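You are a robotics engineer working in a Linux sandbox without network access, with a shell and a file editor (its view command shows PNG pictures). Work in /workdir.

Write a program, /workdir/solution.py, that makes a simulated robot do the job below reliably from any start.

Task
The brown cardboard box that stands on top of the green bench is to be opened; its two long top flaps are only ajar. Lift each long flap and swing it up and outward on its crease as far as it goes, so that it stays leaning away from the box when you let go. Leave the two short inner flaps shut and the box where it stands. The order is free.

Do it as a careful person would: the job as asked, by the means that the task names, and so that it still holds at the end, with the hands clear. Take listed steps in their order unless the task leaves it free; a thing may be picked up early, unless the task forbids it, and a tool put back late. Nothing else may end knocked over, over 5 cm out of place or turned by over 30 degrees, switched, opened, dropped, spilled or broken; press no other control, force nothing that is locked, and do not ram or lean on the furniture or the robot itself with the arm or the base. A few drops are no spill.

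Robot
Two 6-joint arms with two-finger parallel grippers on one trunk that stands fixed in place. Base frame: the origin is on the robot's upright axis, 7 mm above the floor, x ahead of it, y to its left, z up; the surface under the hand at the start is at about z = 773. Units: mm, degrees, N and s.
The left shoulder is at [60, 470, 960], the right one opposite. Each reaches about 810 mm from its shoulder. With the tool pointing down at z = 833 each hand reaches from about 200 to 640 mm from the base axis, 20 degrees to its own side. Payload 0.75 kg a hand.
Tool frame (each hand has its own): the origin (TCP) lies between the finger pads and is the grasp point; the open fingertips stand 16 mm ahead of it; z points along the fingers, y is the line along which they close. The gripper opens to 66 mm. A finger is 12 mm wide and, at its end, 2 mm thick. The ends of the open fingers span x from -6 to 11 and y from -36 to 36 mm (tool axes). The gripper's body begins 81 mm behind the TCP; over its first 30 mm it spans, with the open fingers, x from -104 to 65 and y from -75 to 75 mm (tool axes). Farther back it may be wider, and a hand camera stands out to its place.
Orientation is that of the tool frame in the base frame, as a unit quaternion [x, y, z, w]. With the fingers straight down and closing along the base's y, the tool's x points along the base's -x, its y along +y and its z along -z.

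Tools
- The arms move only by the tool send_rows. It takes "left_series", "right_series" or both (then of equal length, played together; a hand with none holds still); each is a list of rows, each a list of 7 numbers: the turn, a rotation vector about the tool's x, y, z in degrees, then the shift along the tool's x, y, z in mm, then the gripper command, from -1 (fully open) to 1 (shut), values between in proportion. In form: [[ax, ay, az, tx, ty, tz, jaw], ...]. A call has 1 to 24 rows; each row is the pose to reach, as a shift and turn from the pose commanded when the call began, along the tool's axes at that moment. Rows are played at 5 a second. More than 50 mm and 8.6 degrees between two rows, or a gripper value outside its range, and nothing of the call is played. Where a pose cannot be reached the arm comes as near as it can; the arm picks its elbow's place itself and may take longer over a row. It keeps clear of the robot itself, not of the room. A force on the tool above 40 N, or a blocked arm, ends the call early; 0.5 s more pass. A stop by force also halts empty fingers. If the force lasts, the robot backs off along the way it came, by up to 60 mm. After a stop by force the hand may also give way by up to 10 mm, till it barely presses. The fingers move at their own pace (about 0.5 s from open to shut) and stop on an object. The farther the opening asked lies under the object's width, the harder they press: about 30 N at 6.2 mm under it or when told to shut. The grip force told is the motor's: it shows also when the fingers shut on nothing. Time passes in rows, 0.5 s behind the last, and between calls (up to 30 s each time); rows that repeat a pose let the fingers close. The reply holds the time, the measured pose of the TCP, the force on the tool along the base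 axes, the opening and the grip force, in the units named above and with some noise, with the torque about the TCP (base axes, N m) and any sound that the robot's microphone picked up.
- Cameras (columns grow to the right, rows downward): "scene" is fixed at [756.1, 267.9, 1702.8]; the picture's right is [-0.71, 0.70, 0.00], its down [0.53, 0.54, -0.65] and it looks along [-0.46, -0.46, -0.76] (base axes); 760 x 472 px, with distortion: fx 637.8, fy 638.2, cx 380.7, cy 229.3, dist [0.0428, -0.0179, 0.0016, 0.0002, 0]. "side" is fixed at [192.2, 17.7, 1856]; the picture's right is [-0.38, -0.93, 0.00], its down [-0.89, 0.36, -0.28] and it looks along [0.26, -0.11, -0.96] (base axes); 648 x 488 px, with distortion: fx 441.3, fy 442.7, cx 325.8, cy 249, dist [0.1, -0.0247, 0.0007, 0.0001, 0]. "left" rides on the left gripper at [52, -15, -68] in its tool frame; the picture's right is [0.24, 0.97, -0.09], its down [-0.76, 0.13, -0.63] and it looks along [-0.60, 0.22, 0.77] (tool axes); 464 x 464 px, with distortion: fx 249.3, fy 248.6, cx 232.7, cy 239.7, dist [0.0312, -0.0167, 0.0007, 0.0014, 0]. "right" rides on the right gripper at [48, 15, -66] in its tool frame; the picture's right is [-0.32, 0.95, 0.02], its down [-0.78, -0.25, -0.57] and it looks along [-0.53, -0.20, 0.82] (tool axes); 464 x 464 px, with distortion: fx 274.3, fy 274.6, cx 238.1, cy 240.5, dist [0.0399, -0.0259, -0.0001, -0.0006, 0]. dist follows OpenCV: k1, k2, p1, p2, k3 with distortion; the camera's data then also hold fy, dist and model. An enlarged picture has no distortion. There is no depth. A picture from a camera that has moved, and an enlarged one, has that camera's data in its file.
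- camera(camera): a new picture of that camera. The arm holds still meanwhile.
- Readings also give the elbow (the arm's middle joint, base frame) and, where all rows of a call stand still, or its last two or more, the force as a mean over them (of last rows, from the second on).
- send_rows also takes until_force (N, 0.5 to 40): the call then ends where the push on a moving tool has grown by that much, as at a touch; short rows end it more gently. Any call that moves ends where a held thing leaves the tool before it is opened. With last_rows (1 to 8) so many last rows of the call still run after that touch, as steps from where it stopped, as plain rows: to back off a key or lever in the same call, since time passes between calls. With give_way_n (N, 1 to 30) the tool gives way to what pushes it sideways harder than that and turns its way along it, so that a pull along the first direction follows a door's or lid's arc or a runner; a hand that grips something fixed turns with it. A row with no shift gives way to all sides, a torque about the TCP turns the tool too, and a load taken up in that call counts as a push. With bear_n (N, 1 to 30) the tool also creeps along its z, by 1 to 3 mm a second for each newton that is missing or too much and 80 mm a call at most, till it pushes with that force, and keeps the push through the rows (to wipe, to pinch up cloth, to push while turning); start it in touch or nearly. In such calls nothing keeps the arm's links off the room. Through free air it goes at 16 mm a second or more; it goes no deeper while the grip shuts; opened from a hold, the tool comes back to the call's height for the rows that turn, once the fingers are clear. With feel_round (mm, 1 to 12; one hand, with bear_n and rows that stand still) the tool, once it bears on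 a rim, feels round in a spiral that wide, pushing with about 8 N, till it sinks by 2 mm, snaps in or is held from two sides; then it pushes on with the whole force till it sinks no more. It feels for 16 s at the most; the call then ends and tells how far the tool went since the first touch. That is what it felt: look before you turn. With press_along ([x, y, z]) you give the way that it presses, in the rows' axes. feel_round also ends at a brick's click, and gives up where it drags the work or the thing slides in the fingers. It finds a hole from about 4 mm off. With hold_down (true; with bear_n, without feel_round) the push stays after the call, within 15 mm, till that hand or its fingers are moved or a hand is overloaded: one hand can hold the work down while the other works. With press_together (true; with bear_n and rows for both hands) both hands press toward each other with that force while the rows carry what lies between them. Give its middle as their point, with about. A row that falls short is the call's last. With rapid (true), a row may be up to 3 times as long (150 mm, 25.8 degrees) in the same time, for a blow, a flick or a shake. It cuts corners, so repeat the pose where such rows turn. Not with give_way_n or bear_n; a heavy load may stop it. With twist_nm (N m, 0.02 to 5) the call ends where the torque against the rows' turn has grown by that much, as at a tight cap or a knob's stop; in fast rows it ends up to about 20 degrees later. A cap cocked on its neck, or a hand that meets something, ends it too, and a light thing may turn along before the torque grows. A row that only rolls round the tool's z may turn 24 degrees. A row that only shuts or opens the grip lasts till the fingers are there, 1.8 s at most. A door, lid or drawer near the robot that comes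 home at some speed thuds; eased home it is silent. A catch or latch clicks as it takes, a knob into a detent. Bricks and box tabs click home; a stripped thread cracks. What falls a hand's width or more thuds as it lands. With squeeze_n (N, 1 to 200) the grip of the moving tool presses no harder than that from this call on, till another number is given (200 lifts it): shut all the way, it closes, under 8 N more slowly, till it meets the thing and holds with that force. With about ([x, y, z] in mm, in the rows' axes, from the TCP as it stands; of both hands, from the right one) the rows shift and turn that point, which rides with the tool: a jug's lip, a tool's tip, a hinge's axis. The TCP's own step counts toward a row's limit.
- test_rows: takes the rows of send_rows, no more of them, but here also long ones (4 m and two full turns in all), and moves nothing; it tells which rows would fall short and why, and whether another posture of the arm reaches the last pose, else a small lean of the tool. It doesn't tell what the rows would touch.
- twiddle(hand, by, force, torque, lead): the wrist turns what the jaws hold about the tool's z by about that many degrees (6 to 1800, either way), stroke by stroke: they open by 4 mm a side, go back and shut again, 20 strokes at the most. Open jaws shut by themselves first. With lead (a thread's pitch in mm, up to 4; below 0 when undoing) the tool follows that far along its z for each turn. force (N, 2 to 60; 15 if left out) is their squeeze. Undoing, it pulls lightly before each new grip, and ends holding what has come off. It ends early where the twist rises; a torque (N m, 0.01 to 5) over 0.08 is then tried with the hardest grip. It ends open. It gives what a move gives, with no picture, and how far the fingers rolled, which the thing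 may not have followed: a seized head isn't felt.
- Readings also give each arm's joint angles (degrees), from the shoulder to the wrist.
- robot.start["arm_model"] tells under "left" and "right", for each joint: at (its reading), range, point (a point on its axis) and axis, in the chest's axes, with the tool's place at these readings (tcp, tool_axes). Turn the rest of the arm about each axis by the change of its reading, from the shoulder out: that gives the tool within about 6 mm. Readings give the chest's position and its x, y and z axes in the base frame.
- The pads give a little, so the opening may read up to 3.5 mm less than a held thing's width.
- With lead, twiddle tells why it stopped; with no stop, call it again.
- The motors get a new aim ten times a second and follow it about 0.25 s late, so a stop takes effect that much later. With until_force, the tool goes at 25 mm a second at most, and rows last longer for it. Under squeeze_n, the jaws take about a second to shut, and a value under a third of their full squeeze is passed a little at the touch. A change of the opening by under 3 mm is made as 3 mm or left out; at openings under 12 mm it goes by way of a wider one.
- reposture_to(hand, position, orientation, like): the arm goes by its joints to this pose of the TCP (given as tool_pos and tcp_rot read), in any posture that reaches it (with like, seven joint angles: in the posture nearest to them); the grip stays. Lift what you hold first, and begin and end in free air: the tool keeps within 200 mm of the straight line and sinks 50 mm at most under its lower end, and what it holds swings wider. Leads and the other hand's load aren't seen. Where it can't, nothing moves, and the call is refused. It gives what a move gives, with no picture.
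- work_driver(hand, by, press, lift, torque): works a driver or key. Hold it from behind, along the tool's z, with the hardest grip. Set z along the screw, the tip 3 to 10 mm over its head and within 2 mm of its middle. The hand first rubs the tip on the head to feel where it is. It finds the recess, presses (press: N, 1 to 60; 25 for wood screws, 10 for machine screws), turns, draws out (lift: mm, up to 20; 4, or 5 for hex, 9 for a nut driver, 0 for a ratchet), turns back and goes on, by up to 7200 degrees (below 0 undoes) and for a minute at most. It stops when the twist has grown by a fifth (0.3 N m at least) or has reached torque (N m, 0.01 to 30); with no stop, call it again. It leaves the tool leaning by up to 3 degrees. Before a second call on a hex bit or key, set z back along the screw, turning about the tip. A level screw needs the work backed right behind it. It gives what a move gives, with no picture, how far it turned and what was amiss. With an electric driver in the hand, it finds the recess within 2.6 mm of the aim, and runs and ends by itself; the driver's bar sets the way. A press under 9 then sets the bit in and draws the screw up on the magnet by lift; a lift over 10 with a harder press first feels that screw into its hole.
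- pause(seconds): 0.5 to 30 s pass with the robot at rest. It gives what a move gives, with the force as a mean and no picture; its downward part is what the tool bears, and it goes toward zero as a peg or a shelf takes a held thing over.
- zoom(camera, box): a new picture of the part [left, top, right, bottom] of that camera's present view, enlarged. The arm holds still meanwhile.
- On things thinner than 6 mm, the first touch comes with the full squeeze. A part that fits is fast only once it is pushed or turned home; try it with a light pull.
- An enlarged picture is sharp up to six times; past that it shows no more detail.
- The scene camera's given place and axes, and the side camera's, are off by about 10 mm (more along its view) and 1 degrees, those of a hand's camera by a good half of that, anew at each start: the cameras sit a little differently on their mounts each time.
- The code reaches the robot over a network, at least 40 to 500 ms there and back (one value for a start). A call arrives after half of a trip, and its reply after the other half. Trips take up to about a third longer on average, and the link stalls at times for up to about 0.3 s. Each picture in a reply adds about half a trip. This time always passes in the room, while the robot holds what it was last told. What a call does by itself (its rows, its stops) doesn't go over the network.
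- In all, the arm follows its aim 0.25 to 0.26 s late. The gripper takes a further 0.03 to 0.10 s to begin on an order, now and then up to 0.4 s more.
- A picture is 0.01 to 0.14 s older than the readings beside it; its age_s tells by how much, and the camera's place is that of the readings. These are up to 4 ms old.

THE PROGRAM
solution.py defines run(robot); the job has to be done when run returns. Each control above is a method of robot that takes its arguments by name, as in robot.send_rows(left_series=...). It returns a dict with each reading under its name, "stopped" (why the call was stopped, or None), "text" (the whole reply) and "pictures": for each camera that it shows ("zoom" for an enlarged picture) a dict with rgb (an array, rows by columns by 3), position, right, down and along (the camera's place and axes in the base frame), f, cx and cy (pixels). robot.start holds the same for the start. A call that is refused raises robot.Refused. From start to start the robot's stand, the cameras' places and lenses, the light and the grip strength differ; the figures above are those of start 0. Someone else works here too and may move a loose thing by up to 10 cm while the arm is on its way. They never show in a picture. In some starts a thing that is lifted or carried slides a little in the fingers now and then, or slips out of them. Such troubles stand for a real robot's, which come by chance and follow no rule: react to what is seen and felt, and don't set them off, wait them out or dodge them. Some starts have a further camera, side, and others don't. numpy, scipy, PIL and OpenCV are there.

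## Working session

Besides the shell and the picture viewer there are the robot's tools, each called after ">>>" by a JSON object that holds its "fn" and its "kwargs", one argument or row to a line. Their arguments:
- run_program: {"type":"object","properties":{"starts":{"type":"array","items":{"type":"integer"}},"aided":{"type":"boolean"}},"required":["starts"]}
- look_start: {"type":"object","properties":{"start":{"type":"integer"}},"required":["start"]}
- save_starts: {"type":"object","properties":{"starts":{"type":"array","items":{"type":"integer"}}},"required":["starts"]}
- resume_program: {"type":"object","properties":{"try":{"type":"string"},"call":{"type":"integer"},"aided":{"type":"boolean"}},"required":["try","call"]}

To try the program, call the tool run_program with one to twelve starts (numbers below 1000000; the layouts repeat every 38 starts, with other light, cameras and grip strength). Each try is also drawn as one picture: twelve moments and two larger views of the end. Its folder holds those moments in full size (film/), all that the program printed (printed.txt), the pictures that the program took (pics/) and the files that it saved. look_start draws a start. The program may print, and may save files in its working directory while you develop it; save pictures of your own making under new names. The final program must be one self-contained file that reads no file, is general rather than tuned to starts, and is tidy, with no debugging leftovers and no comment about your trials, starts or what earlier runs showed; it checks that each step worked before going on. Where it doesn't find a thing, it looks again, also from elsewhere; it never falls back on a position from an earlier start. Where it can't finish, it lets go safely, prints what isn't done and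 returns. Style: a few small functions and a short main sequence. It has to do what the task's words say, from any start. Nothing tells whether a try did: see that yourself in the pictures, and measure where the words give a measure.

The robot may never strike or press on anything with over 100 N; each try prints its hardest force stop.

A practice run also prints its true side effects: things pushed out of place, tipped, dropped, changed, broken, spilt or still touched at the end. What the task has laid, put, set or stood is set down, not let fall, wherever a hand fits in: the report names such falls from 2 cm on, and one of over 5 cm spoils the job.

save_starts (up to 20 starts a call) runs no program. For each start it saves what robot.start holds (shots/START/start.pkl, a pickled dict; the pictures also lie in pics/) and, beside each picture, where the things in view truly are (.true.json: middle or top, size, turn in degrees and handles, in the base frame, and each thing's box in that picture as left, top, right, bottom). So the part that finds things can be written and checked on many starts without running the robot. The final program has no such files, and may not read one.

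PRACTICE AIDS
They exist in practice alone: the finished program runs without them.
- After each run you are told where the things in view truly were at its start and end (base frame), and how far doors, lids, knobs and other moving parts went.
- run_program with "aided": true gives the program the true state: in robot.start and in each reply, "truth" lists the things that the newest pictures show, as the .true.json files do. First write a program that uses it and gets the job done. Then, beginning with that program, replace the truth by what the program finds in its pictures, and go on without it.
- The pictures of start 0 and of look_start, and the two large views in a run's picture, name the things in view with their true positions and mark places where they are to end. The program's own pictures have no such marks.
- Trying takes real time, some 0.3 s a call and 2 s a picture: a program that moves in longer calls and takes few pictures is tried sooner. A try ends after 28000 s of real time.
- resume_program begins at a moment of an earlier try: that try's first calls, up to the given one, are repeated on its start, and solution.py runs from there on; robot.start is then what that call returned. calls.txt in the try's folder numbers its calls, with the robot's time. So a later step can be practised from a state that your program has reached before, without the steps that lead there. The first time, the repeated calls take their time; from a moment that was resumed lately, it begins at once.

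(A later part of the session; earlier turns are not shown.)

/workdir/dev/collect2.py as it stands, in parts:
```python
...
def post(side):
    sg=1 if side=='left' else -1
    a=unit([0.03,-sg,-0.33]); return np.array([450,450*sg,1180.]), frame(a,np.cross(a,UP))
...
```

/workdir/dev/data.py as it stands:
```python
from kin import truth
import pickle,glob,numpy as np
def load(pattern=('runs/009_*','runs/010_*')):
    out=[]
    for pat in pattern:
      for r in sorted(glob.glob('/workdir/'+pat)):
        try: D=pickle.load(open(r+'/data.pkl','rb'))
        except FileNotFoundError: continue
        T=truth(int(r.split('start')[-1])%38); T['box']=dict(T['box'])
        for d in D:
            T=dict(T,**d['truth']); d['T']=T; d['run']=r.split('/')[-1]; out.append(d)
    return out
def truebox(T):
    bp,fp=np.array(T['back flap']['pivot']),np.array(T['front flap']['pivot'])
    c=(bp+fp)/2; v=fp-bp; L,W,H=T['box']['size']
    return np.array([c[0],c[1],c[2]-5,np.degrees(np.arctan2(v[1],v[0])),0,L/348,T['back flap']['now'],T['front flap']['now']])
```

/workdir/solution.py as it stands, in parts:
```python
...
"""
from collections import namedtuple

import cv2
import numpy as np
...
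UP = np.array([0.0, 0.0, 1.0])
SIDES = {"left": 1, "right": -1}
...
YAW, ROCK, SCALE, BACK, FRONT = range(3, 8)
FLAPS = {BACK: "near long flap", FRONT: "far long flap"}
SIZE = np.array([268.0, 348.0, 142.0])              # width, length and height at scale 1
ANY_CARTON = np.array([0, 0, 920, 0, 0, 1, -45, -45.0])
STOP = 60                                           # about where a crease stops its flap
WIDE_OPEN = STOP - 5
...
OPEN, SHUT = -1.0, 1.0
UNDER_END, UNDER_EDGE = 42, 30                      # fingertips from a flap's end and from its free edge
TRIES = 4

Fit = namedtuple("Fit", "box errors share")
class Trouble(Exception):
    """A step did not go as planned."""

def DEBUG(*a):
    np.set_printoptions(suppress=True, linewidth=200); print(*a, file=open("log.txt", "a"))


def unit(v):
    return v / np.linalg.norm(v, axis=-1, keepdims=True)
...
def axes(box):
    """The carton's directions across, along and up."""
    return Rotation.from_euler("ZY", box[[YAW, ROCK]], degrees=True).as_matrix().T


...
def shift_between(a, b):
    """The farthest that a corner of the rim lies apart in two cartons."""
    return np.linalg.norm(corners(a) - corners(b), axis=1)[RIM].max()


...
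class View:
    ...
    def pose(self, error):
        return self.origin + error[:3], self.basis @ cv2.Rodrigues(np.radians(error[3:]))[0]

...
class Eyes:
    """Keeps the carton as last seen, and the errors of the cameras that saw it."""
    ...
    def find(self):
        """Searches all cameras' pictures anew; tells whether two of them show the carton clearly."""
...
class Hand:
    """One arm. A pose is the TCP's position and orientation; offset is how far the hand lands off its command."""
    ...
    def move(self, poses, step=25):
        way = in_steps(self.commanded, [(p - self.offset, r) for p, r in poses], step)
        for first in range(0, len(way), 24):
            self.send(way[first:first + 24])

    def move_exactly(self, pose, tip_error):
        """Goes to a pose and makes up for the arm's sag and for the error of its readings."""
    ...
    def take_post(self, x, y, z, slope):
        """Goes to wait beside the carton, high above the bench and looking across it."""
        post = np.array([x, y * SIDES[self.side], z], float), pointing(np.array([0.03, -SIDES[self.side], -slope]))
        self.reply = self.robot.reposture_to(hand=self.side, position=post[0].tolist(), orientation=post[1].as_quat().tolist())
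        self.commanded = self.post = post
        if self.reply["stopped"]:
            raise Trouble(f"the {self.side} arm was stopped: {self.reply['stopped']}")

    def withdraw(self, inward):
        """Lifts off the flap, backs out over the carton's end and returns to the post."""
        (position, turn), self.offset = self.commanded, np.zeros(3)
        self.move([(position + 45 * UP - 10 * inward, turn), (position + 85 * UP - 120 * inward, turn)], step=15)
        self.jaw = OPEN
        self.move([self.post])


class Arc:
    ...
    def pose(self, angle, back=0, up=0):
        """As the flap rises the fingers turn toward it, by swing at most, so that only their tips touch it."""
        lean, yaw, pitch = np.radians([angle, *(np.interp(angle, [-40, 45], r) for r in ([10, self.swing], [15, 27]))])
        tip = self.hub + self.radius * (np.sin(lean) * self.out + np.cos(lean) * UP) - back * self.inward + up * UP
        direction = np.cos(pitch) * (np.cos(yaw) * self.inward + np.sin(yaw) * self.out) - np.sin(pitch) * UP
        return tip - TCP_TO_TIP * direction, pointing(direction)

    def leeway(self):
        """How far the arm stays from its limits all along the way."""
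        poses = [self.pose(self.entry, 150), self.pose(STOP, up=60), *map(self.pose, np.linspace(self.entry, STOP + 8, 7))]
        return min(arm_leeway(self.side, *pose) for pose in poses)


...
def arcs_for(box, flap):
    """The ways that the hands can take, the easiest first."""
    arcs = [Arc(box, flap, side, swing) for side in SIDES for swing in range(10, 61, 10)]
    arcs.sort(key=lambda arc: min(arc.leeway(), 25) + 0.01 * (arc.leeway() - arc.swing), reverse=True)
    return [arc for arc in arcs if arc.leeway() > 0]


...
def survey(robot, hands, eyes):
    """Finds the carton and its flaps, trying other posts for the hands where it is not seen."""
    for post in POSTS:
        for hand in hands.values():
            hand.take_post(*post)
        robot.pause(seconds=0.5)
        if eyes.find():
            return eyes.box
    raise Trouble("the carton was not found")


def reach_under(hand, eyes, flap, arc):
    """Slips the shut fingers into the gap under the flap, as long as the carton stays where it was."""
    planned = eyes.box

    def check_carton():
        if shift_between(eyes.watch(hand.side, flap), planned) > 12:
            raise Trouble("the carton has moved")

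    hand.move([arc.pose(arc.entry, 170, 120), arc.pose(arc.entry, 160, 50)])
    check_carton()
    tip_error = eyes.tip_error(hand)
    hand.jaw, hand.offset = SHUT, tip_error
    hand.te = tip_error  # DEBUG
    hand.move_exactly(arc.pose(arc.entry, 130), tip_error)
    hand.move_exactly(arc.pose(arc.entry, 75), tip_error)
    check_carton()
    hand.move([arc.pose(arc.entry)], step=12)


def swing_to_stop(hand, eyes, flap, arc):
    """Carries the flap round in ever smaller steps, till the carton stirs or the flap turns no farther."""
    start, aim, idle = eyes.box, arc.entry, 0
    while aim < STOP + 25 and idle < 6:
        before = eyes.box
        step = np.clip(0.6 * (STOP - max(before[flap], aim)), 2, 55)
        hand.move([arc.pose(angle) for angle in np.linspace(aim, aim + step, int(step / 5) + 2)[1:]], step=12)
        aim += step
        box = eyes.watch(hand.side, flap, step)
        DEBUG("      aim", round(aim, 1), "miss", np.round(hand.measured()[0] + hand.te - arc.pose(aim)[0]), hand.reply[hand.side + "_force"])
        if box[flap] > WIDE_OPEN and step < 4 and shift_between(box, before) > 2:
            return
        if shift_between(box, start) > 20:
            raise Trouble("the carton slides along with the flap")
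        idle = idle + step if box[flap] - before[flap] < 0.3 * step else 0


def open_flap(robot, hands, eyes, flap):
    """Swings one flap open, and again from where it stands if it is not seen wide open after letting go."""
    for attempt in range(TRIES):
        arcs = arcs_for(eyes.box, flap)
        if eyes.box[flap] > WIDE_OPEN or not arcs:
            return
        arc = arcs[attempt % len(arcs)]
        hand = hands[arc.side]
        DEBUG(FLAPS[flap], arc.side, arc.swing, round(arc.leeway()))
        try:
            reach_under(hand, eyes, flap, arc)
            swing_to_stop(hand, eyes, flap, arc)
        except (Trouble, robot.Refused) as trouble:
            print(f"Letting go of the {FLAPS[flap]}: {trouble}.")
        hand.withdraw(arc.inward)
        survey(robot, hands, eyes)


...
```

```bash
cd /workdir/dev && cat > t9.py <<'E'
import sys; sys.path.insert(0,'/workdir')
import numpy as np, solution as S
for flap in S.FLAPS:
  print(S.FLAPS[flap])
  for yaw in (-28,-14,0,14,28):
    print(' yaw',yaw)
    for x in (340,380,420,460,500,540,580,620):
        row=[]
        for y in (-220,-110,0,110,220):
            b=np.array([x,y,925,yaw,0,1.02,-48,-48.])
            a=S.arcs_for(b,flap)
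            row.append('%s%2d/%2.0f'%(a[0].side[0],a[0].swing,a[0].leeway()) if a else '  --  ')
        print('  ',x,' '.join(row))
E
python3 t9.py
```

```text
near long flap
 yaw -28
   340 l10/ 4 l10/22 l10/13 l10/ 4   --  
   380 r60/14 l10/13 l10/10 r60/ 7   --  
   420 r50/27 r30/ 7 l10/ 2 r60/11 r60/ 0
   460 r40/29 r40/23 r40/18 r60/12 r50/ 1
   500 r30/31 r40/39 r50/26 r50/14 r40/ 2
   540 r20/34 r30/33 r40/28 r40/15 r30/ 4
   580 r10/32 r30/36 r40/29 r40/17 r30/ 7
   620 r10/34 r30/39 r30/28 r30/19 r20/ 8
 yaw -14
   340 l20/40 l10/37 l10/27 r50/21 r50/11
   380 l10/28 l10/35 l10/25 r50/24 r40/14
   420 r40/22 l10/33 r40/40 r40/27 r40/17
   460 r30/23 l10/26 r30/35 r30/26 r30/19
   500 r10/23 r10/33 r30/39 r30/30 r30/22
   540 r10/23 r10/36 r30/43 r30/34 r30/25
   580 r10/23 r10/36 r30/46 r30/37 r20/15
   620 r10/23 r10/35 r20/39 r20/29   --  
 yaw 0
   340 l30/29 l30/34 l20/33 r30/34 r30/29
   380 l30/33 l30/39 l10/28 r30/39 r30/33
   420 l30/36 l30/43 l10/34 r30/43 r30/36
   460 l20/31 l20/37 l10/36 r20/37 r20/31
   500 l10/17 l20/41 l10/34 r20/41 r10/17
   540 r10/ 9 l10/30 l10/33 r10/30 l10/ 9
   580 r10/ 7 r10/20 l10/30 l10/20 l10/ 7
   620   --   r10/10 l10/11 l10/10   --  
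 yaw 14
   340 l50/11 l50/21 r10/27 r10/37 r20/40
   380 l40/14 l50/24 r10/25 r10/35 r10/28
   420 l40/17 l40/27 l40/40 r10/33 l40/22
   460 l30/19 l30/26 l30/35 r10/26 l30/23
   500 l30/22 l30/30 l30/39 l10/33 l10/23
   540 l30/25 l30/34 l30/43 l10/36 l10/23
   580 l20/15 l30/37 l30/46 l10/36 l10/23
   620   --   l20/29 l20/39 l10/35 l10/23
 yaw 28
   340   --   r10/ 4 r10/13 r10/22 r10/ 4
   380   --   l60/ 7 r10/10 r10/13 l60/14
   420 l60/ 0 l60/11 r10/ 2 l30/ 7 l50/27
   460 l50/ 1 l60/12 l40/18 l40/23 l40/29
   500 l40/ 2 l50/14 l50/26 l40/39 l30/31
   540 l30/ 4 l40/15 l40/28 l30/33 l20/34
   580 l30/ 7 l40/17 l40/29 l30/36 l10/32
   620 l20/ 8 l30/19 l30/28 l30/39 l10/34
far long flap
 yaw -28
   340   --     --   l50/11 l40/19 r50/ 9
   380 r10/15   --   l60/ 4 l60/17 r50/ 5
   420 r10/33 r10/ 6   --   l60/ 1 r60/ 1
   460 r10/42 r10/23 r10/13   --     --  
   500 r10/45 r10/29 r10/14 r10/ 1   --  
   540 r10/27 r10/29 r10/15 r10/ 2   --  
   580 r30/24 r20/25 r20/13 r20/ 2   --  
   620 r30/15 r30/15 r30/ 9   --     --  
 yaw -14
   340 r10/28 r10/30 l30/23 l30/30 l20/18
   380 r10/31 r10/43 r10/26 l40/29 l30/17
   420 r10/34 r10/43 r10/28 l50/23 l40/16
   460 r20/36 r10/30 r10/24 l60/15 l50/14
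   500 r30/34 r20/25 r20/18 r30/ 8   --  
   540 r40/25 r30/18 r30/ 9   --     --  
   580 r50/15 r40/ 8 r50/ 1   --     --  
   620 r60/ 4   --     --     --     --  
 yaw 0
   340 r10/25 r10/37 l10/36 l10/37 l10/25
   380 r10/25 r20/38 l20/32 l20/38 l10/25
   420 r30/26 r30/34 l30/25 l30/34 l30/26
   460 r40/26 r40/24 l40/16 l40/24 l40/26
   500 r50/25 r50/15 l50/ 5 l50/15 l50/25
   540 r60/15 r60/ 8   --   l60/ 8 l60/15
   580   --     --     --     --     --  
   620   --     --     --     --     --  
 yaw 14
   340 r20/18 r30/30 r30/23 l10/30 l10/28
   380 r30/17 r40/29 l10/26 l10/43 l10/31
   420 r40/16 r50/23 l10/28 l10/43 l10/34
   460 r50/14 r60/15 l10/24 l10/30 l20/36
   500   --   l30/ 8 l20/18 l20/25 l30/34
   540   --     --   l30/ 9 l30/18 l40/25
   580   --     --   l50/ 1 l40/ 8 l50/15
   620   --     --     --     --   l60/ 4
 yaw 28
   340 l50/ 9 r40/19 r50/11   --     --  
   380 l50/ 5 r60/17 r60/ 4   --   l10/15
   420 l60/ 1 r60/ 1   --   l10/ 6 l10/33
   460   --     --   l10/13 l10/23 l10/42
   500   --   l10/ 1 l10/14 l10/29 l10/45
   540   --   l10/ 2 l10/15 l10/29 l10/27
   580   --   l20/ 2 l20/13 l20/25 l30/24
   620   --     --   l30/ 9 l30/15 l30/15
```

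```bash
cd /workdir && grep -l "reach" runs/*/printed.txt runs/*/log.txt 2>/dev/null | head; grep -h "reach" runs/*/printed.txt runs/*/log.txt 2>/dev/null | cut -c1-420 | sed -n '1p;5p;20p;40p'; python3 - <<'E'
import glob,re,numpy as np
for f in sorted(glob.glob('runs/01[13]_*/log.txt')):
    F=[np.array(eval(l[l.rindex('['):])) for l in open(f) if 'aim' in l]
    print(f[5:17], round(max(np.linalg.norm(x) for x in F)), end='; ')
E
```

```text
runs/003_start0/printed.txt
runs/006_start4/printed.txt
runs/007_start0/printed.txt
runs/007_start10/printed.txt
runs/007_start16/printed.txt
runs/007_start2/printed.txt
runs/007_start21/printed.txt
runs/007_start6/printed.txt
runs/008_start0/printed.txt
runs/008_start16/printed.txt
right hand would fall short: row 1, 2 (row 1: joint 5 at its end (1 is at the shoulder); short by 86.0 mm and 0.0 degrees; no clear posture reaches the last pose from here)
mouth err [-1418.    42.   295.] aim [-2542.   102.   623.] [-48.2, ([503.0, -71.0, 842.0], 80.0, 0), -48.2] ['right hand out of reach, approached as far as the arm can']
mouth err [-1115.   -16.   101.] aim [-1950.   -57.   305.] [-48.1, -48.1] ['left hand out of reach, approached as far as the arm can']
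-10 err [-543.   99.  228.] aim [-972.  207.  542.] [60.0, ([490.0, -70.0, 861.0], 86.0, 0), -48.5] ['right hand out of reach, approached as far as the arm can']
011_start114 25; 011_start116 16; 011_start123 24; 011_start124 23; 011_start125 25; 011_start135 22; 013_start190 24; 013_start191 20; 013_start192 16; 013_start193 24; 013_start194 24; 013_start195 28; 013_start196 20; 013_start197 21; 013_start198 22; 013_start199 24; 013_start200 25; 013_start201 26; 
```

```bash
cd /workdir && grep -h "  tip" runs/01[13]_*/log.txt | awk '{print}' | sed 's/.*\] \[\(0[^]]*\)\]$/\1/' | sort -n | tr '\n' ' '; echo; grep -h "^find" runs/01[13]_*/log.txt | sed 's/.*\] \[\(0[^]]*\)\]$/\1/' | tr ' ' '\n' | grep . | sort -n | head -8 | tr '\n' ' '; echo; grep -h "  watch" runs/01[13]_*/log.txt | sed 's/.*\] \[\(0[^]]*\)\].*/\1/' | awk '{m=$1;for(i=2;i<=NF;i++)if($i>m)m=$i;print m}' | sort -n | head -8 | tr '\n' ' '; echo; cat dev/t8.py
```

```text
0.56 0.57 0.61 0.61 0.61 0.61 0.62 0.62 0.63 0.63 0.65 0.65 0.65 0.66 0.66 0.66 0.67 0.67 0.68 0.68 0.68 0.68 0.68 0.69 0.69 0.69 0.69 0.7 0.7 0.7 0.71 0.71 0.72 0.73 0.74 0.75 
0.66 0.68 0.69 0.7 0.7 0.7 0.7 0.71 
0.68 0.7 0.71 0.72 0.72 0.72 0.72 0.73 
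import sys,time; sys.path[:0]=['/workdir/dev','/workdir']
from data import *
import solution as S
from solution import *
np.set_printoptions(suppress=True,linewidth=200)
S.print=lambda *a:None
class R:
    def camera(s,camera): return {'pictures':{camera:s.d['pics'][camera]}}
drop=sys.argv[1:]; A=[];F=[];C=[]; t=time.time()
for d in load():
    tb=truebox(d['T']); tag=d['tag']
    if tag=='ajar':
        r=R(); r.start={'pictures':{c:0 for c in d['pics'] if c not in drop}}; E=Eyes(r); cams=E.cameras
    r.d=d; E.cameras=[c for c in cams if c in d['pics']]
    if tag=='ajar' or 'done' in tag:
        ok=E.find(); x=E.box-tb; F.append(x[BACK:]); print(d['run'],tag,ok,np.round(x,1)); continue
    k=BACK if 'back' in tag else FRONT; w=d['work']
    if 'ready' in tag:
        if k==FRONT and d['run'][:3]=='010':
            E.box[ROCK]=0; assert E.find()
        b0=E.box; b=E.watch(w,k); r.start=dict(r.start,**d['read']); h=Hand(r,w); off=E.tip_error(h)
        print('   ready shift',round(shift_between(b,b0),1),'off',np.round(off)); last=-68; continue
    th=float(tag.split()[-1]); before=E.box
    try: b=E.watch(w,k,th-last)
    except Trouble: print('LOST'); continue
    last=th; A.append((tb[k],b[k]-tb[k]))
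    print('      ',tag,tb[k],d['T']['box']['tilt'],'err',round(b[k]-tb[k],1),'step shift',round(shift_between(b,before),1),'total',round(shift_between(b,b0),1))
A=np.array(A); F=np.array(F)
for m in (A[:,0]<52,A[:,0]>=52): print(A[m,1].mean().round(2),A[m,1].std().round(2),np.sort(abs(A[m,1]))[-5:].round(1))
print(F.mean(0),F.std(0),abs(F).max(0),time.time()-t)
```

```bash
cd /workdir && diff dev/sol_v1.py solution.py; cp solution.py dev/sol_v2.py && python3 - <<'E'
import re
s=open('solution.py').read()
def rep(a,b):
    global s
    assert s.count(a)==1,(s.count(a),a)
    s=s.replace(a,b)
rep('''def DEBUG(*a):
    np.set_printoptions(suppress=True, linewidth=200); print(*a, file=open("log.txt", "a"))


''','')
s=''.join(l for l in s.splitlines(True) if 'DEBUG' not in l)
rep("from collections import namedtuple\n","from collections import namedtuple\nfrom contextlib import suppress\n")
rep('''ANY_CARTON = np.array([0, 0, 920, 0, 0, 1, -45, -45.0])
''','''BENCH = 773                                         # nominal height; the fit finds the true one
ANY_CARTON = np.array([0, 0, BENCH + SIZE[2], 0, 0, 1, -45, -45])
''')
rep('''TRIES = 4
''','''STIRRED, MOVED, DRAGGED = 2, 12, 20                 # shifts of the carton's rim
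TRIES = 4
''')
rep('''        self.move([(position + 45 * UP - 10 * inward, turn), (position + 85 * UP - 120 * inward, turn)], step=15)
''','''        for up, back in ((45, 10), (85, 120)):
            with suppress(Trouble):
                self.move([(position + up * UP - back * inward, turn)], step=15)
''')
rep('''        self.jaw = OPEN
        self.move([self.post])
''','''        self.jaw = OPEN
        with suppress(Trouble):
            self.move([self.post])
''')
rep('''"""Lifts off the flap, backs out over the carton's end and returns to the post."""''',
    '''"""Lifts off the flap, backs out over the carton's end and returns to the post, each as far as it can."""''')
rep('''    """The ways that the hands can take, the easiest first."""''','''    """The ways that the hands can take, the easiest first; the last may fall a little short."""''')
rep("if arc.leeway() > 0]","if arc.leeway() > -8]")
rep('''        for hand in hands.values():
            hand.take_post(*post)
        robot.pause(seconds=0.5)
        if eyes.find():
            return eyes.box
''','''        with suppress(robot.Refused):
            for hand in hands.values():
                hand.take_post(*post)
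            robot.pause(seconds=0.5)
            if eyes.find():
                return
''')
rep("planned) > 12:","planned) > MOVED:")
rep('''    hand.move_exactly(arc.pose(arc.entry, 130), tip_error)
    hand.move_exactly(arc.pose(arc.entry, 75), tip_error)
    check_carton()
    hand.move([arc.pose(arc.entry)], step=12)
''','''    for back in (130, 75):
        hand.move_exactly(arc.pose(arc.entry, back), tip_error)
    for back in (25, 0):
        check_carton()
        hand.move([arc.pose(arc.entry, back)], step=12)
''')
rep("shift_between(box, before) > 2:","shift_between(box, before) > STIRRED:")
rep("shift_between(box, start) > 20:","shift_between(box, start) > DRAGGED:")
s=s[:s.index("def open_flap")]+'''def open_flap(robot, hands, eyes, flap, attempt):
    """Swings one flap open from where it stands, lets go and looks at the outcome."""
    arcs = arcs_for(eyes.box, flap)
    if not arcs:
        return
    arc = arcs[attempt % len(arcs)]
    hand = hands[arc.side]
    try:
        reach_under(hand, eyes, flap, arc)
        swing_to_stop(hand, eyes, flap, arc)
    except (Trouble, robot.Refused) as trouble:
        print(f"Letting go of the {FLAPS[flap]}: {trouble}.")
    hand.withdraw(arc.inward)
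    survey(robot, hands, eyes)


def report(box):
    for flap, name in FLAPS.items():
        if box[flap] > WIDE_OPEN:
            print(f"The {name} leans outward by {box[flap]:.0f} degrees.")
        else:
            print(f"Not done: the {name} is not wide open.")


def run(robot):
    hands, eyes = {side: Hand(robot, side) for side in SIDES}, Eyes(robot)
    try:
        survey(robot, hands, eyes)
        for attempt in range(TRIES):
            for flap in FLAPS:
                if eyes.box[flap] <= WIDE_OPEN:
                    open_flap(robot, hands, eyes, flap, attempt)
    except (Trouble, robot.Refused) as trouble:
        print(f"Cannot go on: {trouble}.")
    report(eyes.box)
'''
open('solution.py','w').write(s)
E
cp solution.py dev/sol_v3.py; grep -n "DEBUG\|open(" solution.py; python3 -c "import solution"; sed -n 335,480p solution.py; cd dev && python3 t8.py | tail -3
```

```text
444c444
<         if box[flap] > WIDE_OPEN and step < 4 and shift_between(box, before) > 3:
---
>         if box[flap] > WIDE_OPEN and step < 4 and shift_between(box, before) > 2:
            self.offset = np.clip(self.offset + miss, -60, 60)
        if np.linalg.norm(miss) > 12:
            raise Trouble(f"the {self.side} hand does not get to the flap")

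    def take_post(self, x, y, z, slope):
        """Goes to wait beside the carton, high above the bench and looking across it."""
        post = np.array([x, y * SIDES[self.side], z], float), pointing(np.array([0.03, -SIDES[self.side], -slope]))
        self.reply = self.robot.reposture_to(hand=self.side, position=post[0].tolist(), orientation=post[1].as_quat().tolist())
        self.commanded = self.post = post
        if self.reply["stopped"]:
            raise Trouble(f"the {self.side} arm was stopped: {self.reply['stopped']}")

    def withdraw(self, inward):
        """Lifts off the flap, backs out over the carton's end and returns to the post, each as far as it can."""
        (position, turn), self.offset = self.commanded, np.zeros(3)
        for up, back in ((45, 10), (85, 120)):
            with suppress(Trouble):
                self.move([(position + up * UP - back * inward, turn)], step=15)
        self.jaw = OPEN
        with suppress(Trouble):
            self.move([self.post])


class Arc:
    """The fingertips' way round a flap's crease, at the carton's end on that hand's side."""

    def __init__(self, box, flap, side, swing):
        across, along, _ = axes(box)
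        half_width, half_length, _ = SIZE * box[SCALE] / 2
        self.side, self.swing, self.radius = side, swing, half_width - UNDER_EDGE
        self.out = across if flap == FRONT else -across
        self.inward = -SIDES[side] * np.copysign(1, along[1]) * along
        self.hub = box[:3] + (half_width - 2) * self.out + 5 * UP - (half_length - UNDER_END) * self.inward
        self.entry = max(box[flap] - 20, -78)

    def pose(self, angle, back=0, up=0):
        """As the flap rises the fingers turn toward it, by swing at most, so that only their tips touch it."""
        lean, yaw, pitch = np.radians([angle, *(np.interp(angle, [-40, 45], r) for r in ([10, self.swing], [15, 27]))])
        tip = self.hub + self.radius * (np.sin(lean) * self.out + np.cos(lean) * UP) - back * self.inward + up * UP
        direction = np.cos(pitch) * (np.cos(yaw) * self.inward + np.sin(yaw) * self.out) - np.sin(pitch) * UP
        return tip - TCP_TO_TIP * direction, pointing(direction)

    def leeway(self):
        """How far the arm stays from its limits all along the way."""
        poses = [self.pose(self.entry, 150), self.pose(STOP, up=60), *map(self.pose, np.linspace(self.entry, STOP + 8, 7))]
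        return min(arm_leeway(self.side, *pose) for pose in poses)


def arm_leeway(side, position, turn):
    """How far a pose lies inside the arm's reach and the bend of its wrist; below 0 when outside."""
    fingers = turn.apply([0, 0, 1])
    wrist = position - WRIST_TO_TCP * fingers - SHOULDER * [1, SIDES[side], 1]
    span, way = np.linalg.norm(wrist), unit(wrist)
    stretch = min(span / ARM, 1)
    forearm = stretch * way - np.sqrt(1 - stretch ** 2) * unit(UP - way[2] * way)
    bend = np.degrees(np.arccos(np.clip(forearm @ fingers, -1, 1)))
    return min((ARM - 6 - span) / 2, (span - 150) / 2, bend - 15, 126 - bend)


def arcs_for(box, flap):
    """The ways that the hands can take, the easiest first; the last may fall a little short."""
    arcs = [Arc(box, flap, side, swing) for side in SIDES for swing in range(10, 61, 10)]
    arcs.sort(key=lambda arc: min(arc.leeway(), 25) + 0.01 * (arc.leeway() - arc.swing), reverse=True)
    return [arc for arc in arcs if arc.leeway() > -8]


# ---------------------------------------------------------------- the steps of the job

def survey(robot, hands, eyes):
    """Finds the carton and its flaps, trying other posts for the hands where it is not seen."""
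    for post in POSTS:
        with suppress(robot.Refused):
            for hand in hands.values():
                hand.take_post(*post)
            robot.pause(seconds=0.5)
            if eyes.find():
                return
    raise Trouble("the carton was not found")


def reach_under(hand, eyes, flap, arc):
    """Slips the shut fingers into the gap under the flap, as long as the carton stays where it was."""
    planned = eyes.box

    def check_carton():
        if shift_between(eyes.watch(hand.side, flap), planned) > MOVED:
            raise Trouble("the carton has moved")

    hand.move([arc.pose(arc.entry, 170, 120), arc.pose(arc.entry, 160, 50)])
    check_carton()
    tip_error = eyes.tip_error(hand)
    hand.jaw, hand.offset = SHUT, tip_error
    for back in (130, 75):
        hand.move_exactly(arc.pose(arc.entry, back), tip_error)
    for back in (25, 0):
        check_carton()
        hand.move([arc.pose(arc.entry, back)], step=12)


def swing_to_stop(hand, eyes, flap, arc):
    """Carries the flap round in ever smaller steps, till the carton stirs or the flap turns no farther."""
    start, aim, idle = eyes.box, arc.entry, 0
    while aim < STOP + 25 and idle < 6:
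        before = eyes.box
        step = np.clip(0.6 * (STOP - max(before[flap], aim)), 2, 55)
        hand.move([arc.pose(angle) for angle in np.linspace(aim, aim + step, int(step / 5) + 2)[1:]], step=12)
        aim += step
        box = eyes.watch(hand.side, flap, step)
        if box[flap] > WIDE_OPEN and step < 4 and shift_between(box, before) > STIRRED:
            return
        if shift_between(box, start) > DRAGGED:
            raise Trouble("the carton slides along with the flap")
        idle = idle + step if box[flap] - before[flap] < 0.3 * step else 0


def open_flap(robot, hands, eyes, flap, attempt):
    """Swings one flap open from where it stands, lets go and looks at the outcome."""
    arcs = arcs_for(eyes.box, flap)
    if not arcs:
        return
    arc = arcs[attempt % len(arcs)]
    hand = hands[arc.side]
    try:
        reach_under(hand, eyes, flap, arc)
        swing_to_stop(hand, eyes, flap, arc)
    except (Trouble, robot.Refused) as trouble:
        print(f"Letting go of the {FLAPS[flap]}: {trouble}.")
    hand.withdraw(arc.inward)
    survey(robot, hands, eyes)


def report(box):
    for flap, name in FLAPS.items():
        if box[flap] > WIDE_OPEN:
            print(f"The {name} leans outward by {box[flap]:.0f} degrees.")
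        else:
            print(f"Not done: the {name} is not wide open.")


def run(robot):
    hands, eyes = {side: Hand(robot, side) for side in SIDES}, Eyes(robot)
    try:
        survey(robot, hands, eyes)
        for attempt in range(TRIES):
            for flap in FLAPS:
                if eyes.box[flap] <= WIDE_OPEN:
-0.15 1.11 [1.9 2.2 2.3 2.3 2.7]
-0.13 1.49 [ 1.5  1.8  1.8  2.  13.4]
[-0.10253264  0.33574574] [0.26669443 0.58287288] [0.65487438 1.26626587] 131.28170013427734
```

```bash
cd /workdir/dev && python3 t8.py > t8.out; grep -n -B8 -A3 "err -\?13\.\|LOST" t8.out | cut -c1-160 | head -60
```

```text
124-010_start15 ajar True [-1.5  3.6  9.1  0.1  0.  -0.  -0.   1. ]
125-   ready shift 0.2 off [-7. -2. -5.]
126-       back flap 35 41.9 0 err 0.8 step shift 1.2 total 1.2
127-       back flap 51 58.8 0 err -0.9 step shift 1.3 total 1.5
128-       back flap 55 60.0 0 err -0.3 step shift 1.8 total 2.1
129-       back flap 59 60.0 3 err 0.0 step shift 9.5 total 11.4
130-   ready shift 0.7 off [-2.  5.  4.]
131-       front flap 35 35.4 0 err -0.4 step shift 2.3 total 1.7
132:       front flap 59 59.1 0 err -13.4 step shift 0.6 total 1.7
133-       front flap 63 60.0 1 err -0.9 step shift 4.7 total 3.9
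134-       front flap 67 60.0 3 err -0.3 step shift 12.1 total 15.9
135-010_start15 done True [-2.4  3.7  8.9  0.3  0.  -0.  -0.4  0.4]
```

```bash
cd /workdir && python3 - <<'E'
s=open('solution.py').read()
a="if box[flap] > WIDE_OPEN and step < 4 and shift_between(box, before) > STIRRED:"
assert a in s
s=s.replace(a,"if box[flap] > WIDE_OPEN and shift_between(box, before) > max(STIRRED, step / 2):")
open('dev/sol_v3.py','w').write(s)
open('dev/inject.py','w').write('''

def LOG(*a):
    np.set_printoptions(suppress=True, linewidth=200); print(*a, file=open("log.txt", "a"))
_find, _watch, _open, _tip, _run, _under = Eyes.find, Eyes.watch, open_flap, Eyes.tip_error, run, reach_under
N = dict(fail=1, surveys=0, now=None)
def find(self):
    self.cameras = [c for c in self.cameras if c != "side"]
    if N["fail"]:
        N["fail"] -= 1; LOG("find fails"); return False
    ok = _find(self); LOG("find", ok, np.round(self.box, 1))
    N["surveys"] += 1; N["fail"] = (N["surveys"] + 1) % 3
    if N["surveys"] == 1:
        self.box = self.box + np.r_[45 * axes(self.box)[1], np.zeros(5)]
    return ok
def watch(self, busy, flap, turned=0):
    b0 = self.box; b = _watch(self, busy, flap, turned)
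    LOG("  watch", round(turned, 1), np.round(b, 1), round(shift_between(b, b0), 1))
    if N["now"] == (BACK, 1) and b[flap] > 15 or N["now"] == (FRONT, 1) and b[flap] > 38:
        raise Trouble("injected")
    return b
def tip(self, hand):
    e = _tip(self, hand); LOG("  tip", np.round(e)); return e
def reach_under(hand, eyes, flap, arc):
    LOG(N["now"], arc.side, arc.swing, round(arc.leeway()))
    _under(hand, eyes, flap, arc)
    if N["now"] == (FRONT, 0): raise Trouble("injected")
def open_flap(robot, hands, eyes, flap, attempt):
    N["now"] = flap, attempt; _open(robot, hands, eyes, flap, attempt)
Eyes.find, Eyes.watch, Eyes.tip_error = find, watch, tip
''')
E
cat dev/sol_v3.py dev/inject.py > solution.py
```

```text
(no output)
```

>>> {"fn": "run_program", "kwargs": {
  "starts": [230,233,237,238]
}}

```text
start 230: the program ran to its end; ended at 231 s after 216 calls; force stops 0; side effects: none; picture: runs/014_start230/film.png
truly, at the start (base frame, mm): cardboard box back flap middle [400.0, -59.0, 956.0], turned to -48.1 degrees (shut -90.0, open 60.0); cardboard box front flap middle [541.0, 12.0, 956.0], turned to -48.1 degrees (shut -90.0, open 60.0); cardboard box right flap middle [425.0, 66.0, 910.0], turned to -90.0 degrees (shut -90.0, open 60.0); cardboard box left flap middle [515.0, -113.0, 910.0], turned to -90.0 degrees (shut -90.0, open 60.0); cardboard box middle [470.0, -23.0, 842.0], turned 117.0 degrees
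truly, at the end (base frame, mm): cardboard box back flap middle [331.0, -94.0, 968.0], turned to 30.3 degrees (shut -90.0, open 60.0); cardboard box front flap middle [625.0, 53.0, 954.0], turned to 50.8 degrees (shut -90.0, open 60.0); cardboard box left flap middle [515.0, -114.0, 910.0], turned to -90.0 degrees (shut -90.0, open 60.0)
truly, parts that move: cardboard box back flap turns from -90 (shut) to 60 (open) degrees: -48.1 at the start, -48.1 to 30.3 on the way, 30.3 at the end; cardboard box front flap turns from -90 (shut) to 60 (open) degrees: -48.1 at the start, -48.1 to 50.8 on the way, 50.8 at the end; cardboard box right flap turns from -90 (shut) to 60 (open) degrees: -90 at the start, -90 to -90 on the way, -90 at the end; cardboard box left flap turns from -90 (shut) to 60 (open) degrees: -90 at the start, -90 to -90 on the way, -90 at the end; finished handle number eleven power button slides from 0 (shut) to 1 (open) mm: -0 at the start, -0 to -0 on the way, -0 at the end; finished handle number eleven mode button slides from 0 (shut) to 1 (open) mm: -0 at the start, -0 to -0 on the way, -0 at the end; finished handle number eleven plus button slides from 0 (shut) to 1 (open) mm: -0 at the start, -0 to -0 on the way, -0 at the end; finished handle number eleven minus button slides from 0 (shut) to 1 (open) mm: -0 at the start, -0 to -0 on the way, -0 at the end
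Letting go of the near long flap: the carton has moved.
Letting go of the far long flap: injected.
Letting go of the near long flap: injected.
Letting go of the far long flap: injected.
Letting go of the far long flap: the left arm was stopped: out of reach.
Not done: the near long flap is not wide open.
Not done: the far long flap is not wide open.

start 233: the program ran to its end; ended at 202 s after 224 calls; force stops 0; side effects: none; picture: runs/014_start233/film.png
truly, at the start (base frame, mm): cardboard box back flap middle [416.0, -25.0, 963.0], turned to -48.1 degrees (shut -90.0, open 60.0); cardboard box front flap middle [575.0, -28.0, 963.0], turned to -48.1 degrees (shut -90.0, open 60.0); cardboard box left flap middle [494.0, -128.0, 917.0], turned to -90.0 degrees (shut -90.0, open 60.0); cardboard box right flap middle [498.0, 75.0, 917.0], turned to -90.0 degrees (shut -90.0, open 60.0); cardboard box middle [496.0, -27.0, 848.0], turned 89.0 degrees
truly, at the end (base frame, mm): cardboard box back flap middle [315.0, -23.0, 953.0], turned to 60.0 degrees (shut -90.0, open 60.0); cardboard box front flap middle [671.0, -30.0, 960.0], turned to 51.4 degrees (shut -90.0, open 60.0); cardboard box left flap middle [494.0, -128.0, 917.0], turned to -90.0 degrees (shut -90.0, open 60.0); cardboard box right flap middle [498.0, 75.0, 917.0], turned to -90.0 degrees (shut -90.0, open 60.0)
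truly, parts that move: cardboard box back flap turns from -90 (shut) to 60 (open) degrees: -48.1 at the start, -48.2 to 60 on the way, 60 at the end; cardboard box front flap turns from -90 (shut) to 60 (open) degrees: -48.1 at the start, -48.1 to 51.4 on the way, 51.4 at the end; cardboard box left flap turns from -90 (shut) to 60 (open) degrees: -90 at the start, -90 to -90 on the way, -90 at the end; cardboard box right flap turns from -90 (shut) to 60 (open) degrees: -90 at the start, -90 to -90 on the way, -90 at the end; finished handle number eleven power button slides from 0 (shut) to 1 (open) mm: -0 at the start, -0 to -0 on the way, -0 at the end; finished handle number eleven mode button slides from 0 (shut) to 1 (open) mm: -0 at the start, -0 to -0 on the way, -0 at the end; finished handle number eleven plus button slides from 0 (shut) to 1 (open) mm: -0 at the start, -0 to -0 on the way, -0 at the end; finished handle number eleven minus button slides from 0 (shut) to 1 (open) mm: -0 at the start, -0 to -0 on the way, -0 at the end
Letting go of the near long flap: the carton has moved.
Letting go of the far long flap: injected.
Letting go of the near long flap: injected.
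Letting go of the far long flap: injected.
The near long flap leans outward by 59 degrees.
Not done: the far long flap is not wide open.

start 237: the program ran to its end; ended at 221 s after 226 calls; force stops 0; side effects: none; picture: runs/014_start237/film.png
truly, at the start (base frame, mm): cardboard box back flap middle [382.0, 10.0, 979.0], turned to -48.2 degrees (shut -90.0, open 60.0); cardboard box front flap middle [551.0, 10.0, 979.0], turned to -48.2 degrees (shut -90.0, open 60.0); cardboard box left flap middle [466.0, -98.0, 930.0], turned to -90.0 degrees (shut -90.0, open 60.0); cardboard box right flap middle [466.0, 118.0, 930.0], turned to -90.0 degrees (shut -90.0, open 60.0); cardboard box middle [466.0, 10.0, 858.0], turned 90.0 degrees
truly, at the end (base frame, mm): cardboard box back flap middle [298.0, 10.0, 992.0], turned to 30.7 degrees (shut -90.0, open 60.0); cardboard box front flap middle [650.0, 10.0, 979.0], turned to 48.7 degrees (shut -90.0, open 60.0); cardboard box right flap middle [466.0, 118.0, 930.0], turned to -90.0 degrees (shut -90.0, open 60.0); cardboard box left flap middle [466.0, -98.0, 930.0], turned to -90.0 degrees (shut -90.0, open 60.0)
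truly, parts that move: cardboard box back flap turns from -90 (shut) to 60 (open) degrees: -48.2 at the start, -48.3 to 30.7 on the way, 30.7 at the end; cardboard box front flap turns from -90 (shut) to 60 (open) degrees: -48.2 at the start, -48.2 to 48.7 on the way, 48.7 at the end; cardboard box left flap turns from -90 (shut) to 60 (open) degrees: -90 at the start, -90 to -90 on the way, -90 at the end; cardboard box right flap turns from -90 (shut) to 60 (open) degrees: -90 at the start, -90 to -90 on the way, -90 at the end; finished handle number eleven power button slides from 0 (shut) to 1 (open) mm: -0 at the start, -0 to -0 on the way, -0 at the end; finished handle number eleven mode button slides from 0 (shut) to 1 (open) mm: -0 at the start, -0 to -0 on the way, -0 at the end; finished handle number eleven plus button slides from 0 (shut) to 1 (open) mm: -0 at the start, -0 to -0 on the way, -0 at the end; finished handle number eleven minus button slides from 0 (shut) to 1 (open) mm: -0 at the start, -0 to -0 on the way, -0 at the end
Letting go of the near long flap: the carton has moved.
Letting go of the far long flap: injected.
Letting go of the near long flap: injected.
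Letting go of the far long flap: injected.
Not done: the near long flap is not wide open.
Not done: the far long flap is not wide open.

start 238: the program ran to its end; ended at 262 s after 229 calls; force stops 0; side effects: none; picture: runs/014_start238/film.png
truly, at the start (base frame, mm): cardboard box back flap middle [390.0, 120.0, 980.0], turned to -48.3 degrees (shut -90.0, open 60.0); cardboard box front flap middle [559.0, 103.0, 980.0], turned to -48.3 degrees (shut -90.0, open 60.0); cardboard box right flap middle [485.0, 219.0, 931.0], turned to -90.0 degrees (shut -90.0, open 60.0); cardboard box left flap middle [464.0, 4.0, 931.0], turned to -90.0 degrees (shut -90.0, open 60.0); cardboard box middle [474.0, 111.0, 858.0], turned 84.0 degrees
truly, at the end (base frame, mm): cardboard box back flap middle [304.0, 128.0, 992.0], turned to 32.6 degrees (shut -90.0, open 60.0); cardboard box front flap middle [656.0, 94.0, 983.0], turned to 45.2 degrees (shut -90.0, open 60.0); cardboard box right flap middle [485.0, 219.0, 931.0], turned to -90.0 degrees (shut -90.0, open 60.0)
truly, parts that move: cardboard box back flap turns from -90 (shut) to 60 (open) degrees: -48.3 at the start, -48.3 to 32.6 on the way, 32.6 at the end; cardboard box front flap turns from -90 (shut) to 60 (open) degrees: -48.3 at the start, -48.3 to 45.2 on the way, 45.2 at the end; cardboard box right flap turns from -90 (shut) to 60 (open) degrees: -90 at the start, -90 to -90 on the way, -90 at the end; cardboard box left flap turns from -90 (shut) to 60 (open) degrees: -90 at the start, -90 to -90 on the way, -90 at the end; finished handle number eleven power button slides from 0 (shut) to 1 (open) mm: -0 at the start, -0 to -0 on the way, -0 at the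 end; finished handle number eleven mode button slides from 0 (shut) to 1 (open) mm: -0 at the start, -0 to -0 on the way, -0 at the end; finished handle number eleven plus button slides from 0 (shut) to 1 (open) mm: -0 at the start, -0 to -0 on the way, -0 at the end; finished handle number eleven minus button slides from 0 (shut) to 1 (open) mm: -0 at the start, -0 to -0 on the way, -0 at the end
Letting go of the near long flap: the carton has moved.
Letting go of the far long flap: injected.
Letting go of the near long flap: injected.
Letting go of the far long flap: injected.
Not done: the near long flap is not wide open.
Not done: the far long flap is not wide open.
```

```bash
cd /workdir && for s in 237 233; do echo == $s; cat runs/014_start$s/log.txt; done | cut -c1-110
```

```text
== 237
find fails
find True [462.4  13.8 932.   -0.8  -0.    1.  -48.7 -47.6]
(6, 0) right 20 41
  watch 0 [462.2  13.9 931.8  -0.8  -0.1   1.  -48.7 -47.4] 45.0
find fails
find fails
find True [462.6  13.5 934.4  -1.   -0.    1.  -48.7 -47.3]
(7, 0) left 40 16
  watch 0 [462.5  13.5 934.5  -1.   -0.    1.  -48.8 -47.3] 0.2
  tip [ 7. -9. -5.]
  watch 0 [462.6  13.6 934.5  -1.   -0.    1.  -48.8 -47.3] 0.1
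  watch 0 [462.6  13.6 934.5  -1.   -0.    1.  -48.8 -47.4] 0.0
find True [461.4  14.  931.6  -0.9  -0.    1.  -48.8 -46.6]
(6, 1) left 10 33
  watch 0 [461.3  14.  931.7  -0.9  -0.    1.  -48.9 -46.6] 0.2
  tip [ 1. -5. -2.]
  watch 0 [461.4  14.  931.8  -0.9  -0.    1.  -48.9 -46.6] 0.1
  watch 0 [461.4  14.  931.8  -0.9  -0.    1.  -48.9 -46.6] 0.1
  watch 55.0 [461.5  14.2 931.1  -1.   -0.2   1.  -11.2 -46.5] 1.2
  watch 42.7 [461.7  14.1 931.5  -1.   -0.    1.   28.8 -46.9] 0.7
find fails
find True [461.2  15.  929.1  -1.    0.    1.   30.7 -47.8]
(7, 1) right 40 14
  watch 0 [461.   15.1 929.   -1.   -0.    1.   30.6 -47.7] 0.2
  tip [ 8. -9. 19.]
  watch 0 [461.   15.  929.   -1.   -0.    1.   30.6 -47.7] 0.1
  watch 0 [461.1  15.1 929.1  -1.   -0.    1.   30.7 -47.8] 0.2
  watch 55.0 [461.1  15.  928.6  -1.    0.2   1.   31.   -8.8] 1.0
  watch 41.3 [461.3  15.2 928.2  -0.9   0.4   1.   31.3  25.6] 1.0
  watch 18.9 [461.3  15.1 927.9  -1.    0.5   1.   31.4  47.5] 0.6
find fails
find fails
find True [462.8  14.5 929.6  -1.3  -0.    1.   31.2  48.4]
(6, 2) right 20 36
  watch 0 [462.9  14.5 929.6  -1.3  -0.    1.   31.4  48.3] 0.2
  tip [ 7.  9. 15.]
  watch 0 [462.8  14.5 929.6  -1.3  -0.1   1.   31.4  48.4] 0.2
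  watch 0 [462.8  14.6 929.6  -1.3  -0.1   1.   31.4  48.4] 0.1
  watch 17.2 [462.8  14.6 929.5  -1.3  -0.1   1.   31.5  48.4] 0.1
find True [461.9  14.5 928.3  -1.1   0.    1.   31.2  48.4]
(7, 2) right 30 8
  watch 0 [461.9  14.5 928.3  -1.1  -0.    1.   31.4  48.4] 0.1
  tip [-0. -9. 12.]
  watch 0 [461.9  14.5 928.3  -1.1  -0.1   1.   31.3  48.5] 0.1
  watch 0 [461.8  14.5 928.3  -1.2  -0.1   1.   31.3  48.5] 0.1
  watch 6.9 [461.8  14.5 928.3  -1.2  -0.1   1.   31.4  48.4] 0.1
find fails
find True [463.1  13.9 928.8  -1.1   0.    1.   31.5  48.3]
(6, 3) left 20 29
  watch 0 [462.8  13.9 928.6  -1.1  -0.    1.   31.1  48.3] 0.3
  tip [ 3. -5. -6.]
  watch 0 [462.9  13.9 928.6  -1.1   0.    1.   31.3  48.2] 0.1
  watch 0 [462.9  13.9 928.7  -1.1  -0.    1.   31.2  48.3] 0.2
  watch 17.3 [462.9  13.9 928.5  -1.1  -0.    1.   31.4  48.3] 0.2
find fails
find fails
find True [462.4  14.3 929.5  -1.2  -0.    1.   31.1  48.5]
(7, 3) left 50 6
  watch 0 [462.2  14.3 929.6  -1.3  -0.1   1.   30.7  48.7] 0.3
  tip [ 7. -6. -7.]
  watch 0 [462.3  14.3 929.7  -1.3  -0.1   1.   30.6  48.7] 0.1
  watch 0 [462.2  14.3 929.6  -1.2  -0.1   1.   30.7  48.7] 0.1
  watch 6.8 [462.2  14.3 929.6  -1.2  -0.1   1.   30.6  48.7] 0.1
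find True [461.9  14.6 928.5  -1.1  -0.    1.   31.2  48.4]
== 233
find fails
find True [492.2 -23.3 913.1  -1.6  -0.    1.  -48.4 -47.5]
(6, 0) right 10 37
  watch 0 [492.  -23.1 912.6  -1.6  -0.3   1.  -48.4 -47. ] 44.8
find fails
find fails
find True [491.5 -22.9 916.5  -1.7  -0.    1.  -48.4 -47.1]
(7, 0) right 40 16
  watch 0 [491.4 -22.9 916.3  -1.6  -0.2   1.  -48.3 -46.9] 0.6
  tip [ -9.  18. -12.]
  watch 0 [491.5 -22.8 916.3  -1.6  -0.2   1.  -48.3 -47. ] 0.1
  watch 0 [491.4 -22.8 916.3  -1.6  -0.2   1.  -48.3 -47. ] 0.1
find True [492.8 -23.2 915.8  -1.7  -0.    1.  -48.4 -42.2]
(6, 1) right 10 36
  watch 0 [492.5 -23.1 915.6  -1.7  -0.2   1.  -48.4 -41.9] 0.7
  tip [-14.  16. -13.]
  watch 0 [492.6 -23.1 915.5  -1.6  -0.2   1.  -48.4 -42. ] 0.1
  watch 0 [492.6 -23.1 915.5  -1.6  -0.2   1.  -48.4 -41.9] 0.1
  watch 55.0 [492.6 -23.5 915.4  -1.6  -0.3   1.   -9.8 -41.9] 0.7
  watch 41.9 [493.  -23.1 915.7  -1.5  -0.    1.   28.4 -42.5] 1.2
find fails
find True [491.6 -24.  914.   -1.4  -0.    1.   29.6 -43.2]
(7, 1) right 30 7
  watch 0 [491.1 -24.2 914.1  -1.5  -0.1   1.   29.4 -42.8] 1.0
  tip [ -9.  16. -10.]
  watch 0 [491.2 -24.2 914.1  -1.5  -0.2   1.   29.4 -42.8] 0.1
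  watch 0 [491.  -24.2 914.1  -1.5  -0.2   1.   29.3 -42.8] 0.2
  watch 55.0 [492.6 -24.1 912.8  -1.4   0.7   1.   31.1  -3.6] 3.9
  watch 38.2 [492.3 -24.1 912.6  -1.4   0.7   1.   31.   31. ] 0.5
  watch 17.4 [492.4 -24.  912.7  -1.4   0.6   1.   30.8  50.3] 0.5
find fails
find fails
find True [496.1 -23.6 914.5  -1.7  -0.    1.   30.6  50.1]
(6, 2) left 20 36
  watch 0 [495.7 -23.4 914.3  -1.7  -0.3   1.   30.6  51.4] 0.9
  tip [ -9.   6. -12.]
  watch 0 [495.9 -23.3 913.9  -1.6  -0.    1.   30.9  51.1] 1.2
  watch 0 [495.8 -23.3 914.   -1.6  -0.2   1.   30.7  51.3] 0.6
  watch 17.6 [495.7 -23.4 914.1  -1.6  -0.3   1.   38.2  51.6] 0.4
  watch 13.1 [495.7 -23.5 914.3  -1.6  -0.4   1.   51.8  51.8] 0.3
  watch 4.9 [495.8 -23.5 913.9  -1.6  -0.2   1.   57.5  51.4] 0.9
  watch 2.0 [495.7 -23.5 914.1  -1.6  -0.4   1.   59.4  51.8] 0.6
  watch 2.0 [495.1 -23.5 914.6  -1.6  -0.6   1.   59.8  51.8] 1.3
  watch 2.0 [492.5 -23.4 916.7  -1.6  -1.6   1.   59.8  51.7] 5.0
find True [496.7 -24.  913.6  -1.4  -0.    1.   59.1  51. ]
(7, 2) right 30 5
  watch 0 [496.8 -23.9 913.6  -1.4   0.1   1.   59.7  51. ] 0.3
  tip [ -2.  10. -10.]
  watch 0 [496.7 -24.  913.7  -1.4   0.    1.   59.5  50.9] 0.4
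  watch 0 [496.9 -23.9 913.7  -1.4   0.1   1.   59.7  51. ] 0.4
  watch 5.4 [496.9 -23.9 913.6  -1.4   0.1   1.   59.7  50.9] 0.1
  watch 5.4 [496.8 -23.9 913.7  -1.4   0.1   1.   59.7  51.1] 0.1
find fails
find True [495.3 -23.9 910.9  -1.4  -0.    1.   59.5  50.3]
(7, 3) right 50 4
  watch 0 [495.3 -23.8 911.   -1.4  -0.1   1.   59.6  51.2] 0.3
  tip [-0. -1. -9.]
  watch 0 [495.2 -23.8 910.8  -1.4  -0.    1.   59.6  50. ] 0.4
  watch 0 [495.2 -23.8 910.9  -1.4  -0.1   1.   59.5  51.2] 0.3
  watch 5.3 [495.2 -23.8 910.9  -1.4  -0.1   1.   59.5  51.2] 0.1
  watch 5.3 [495.2 -23.8 910.9  -1.4  -0.1   1.   59.5  51.2] 0.1
find fails
find fails
find True [497.6 -23.  913.1  -1.5  -0.    1.   59.2  50.6]
```

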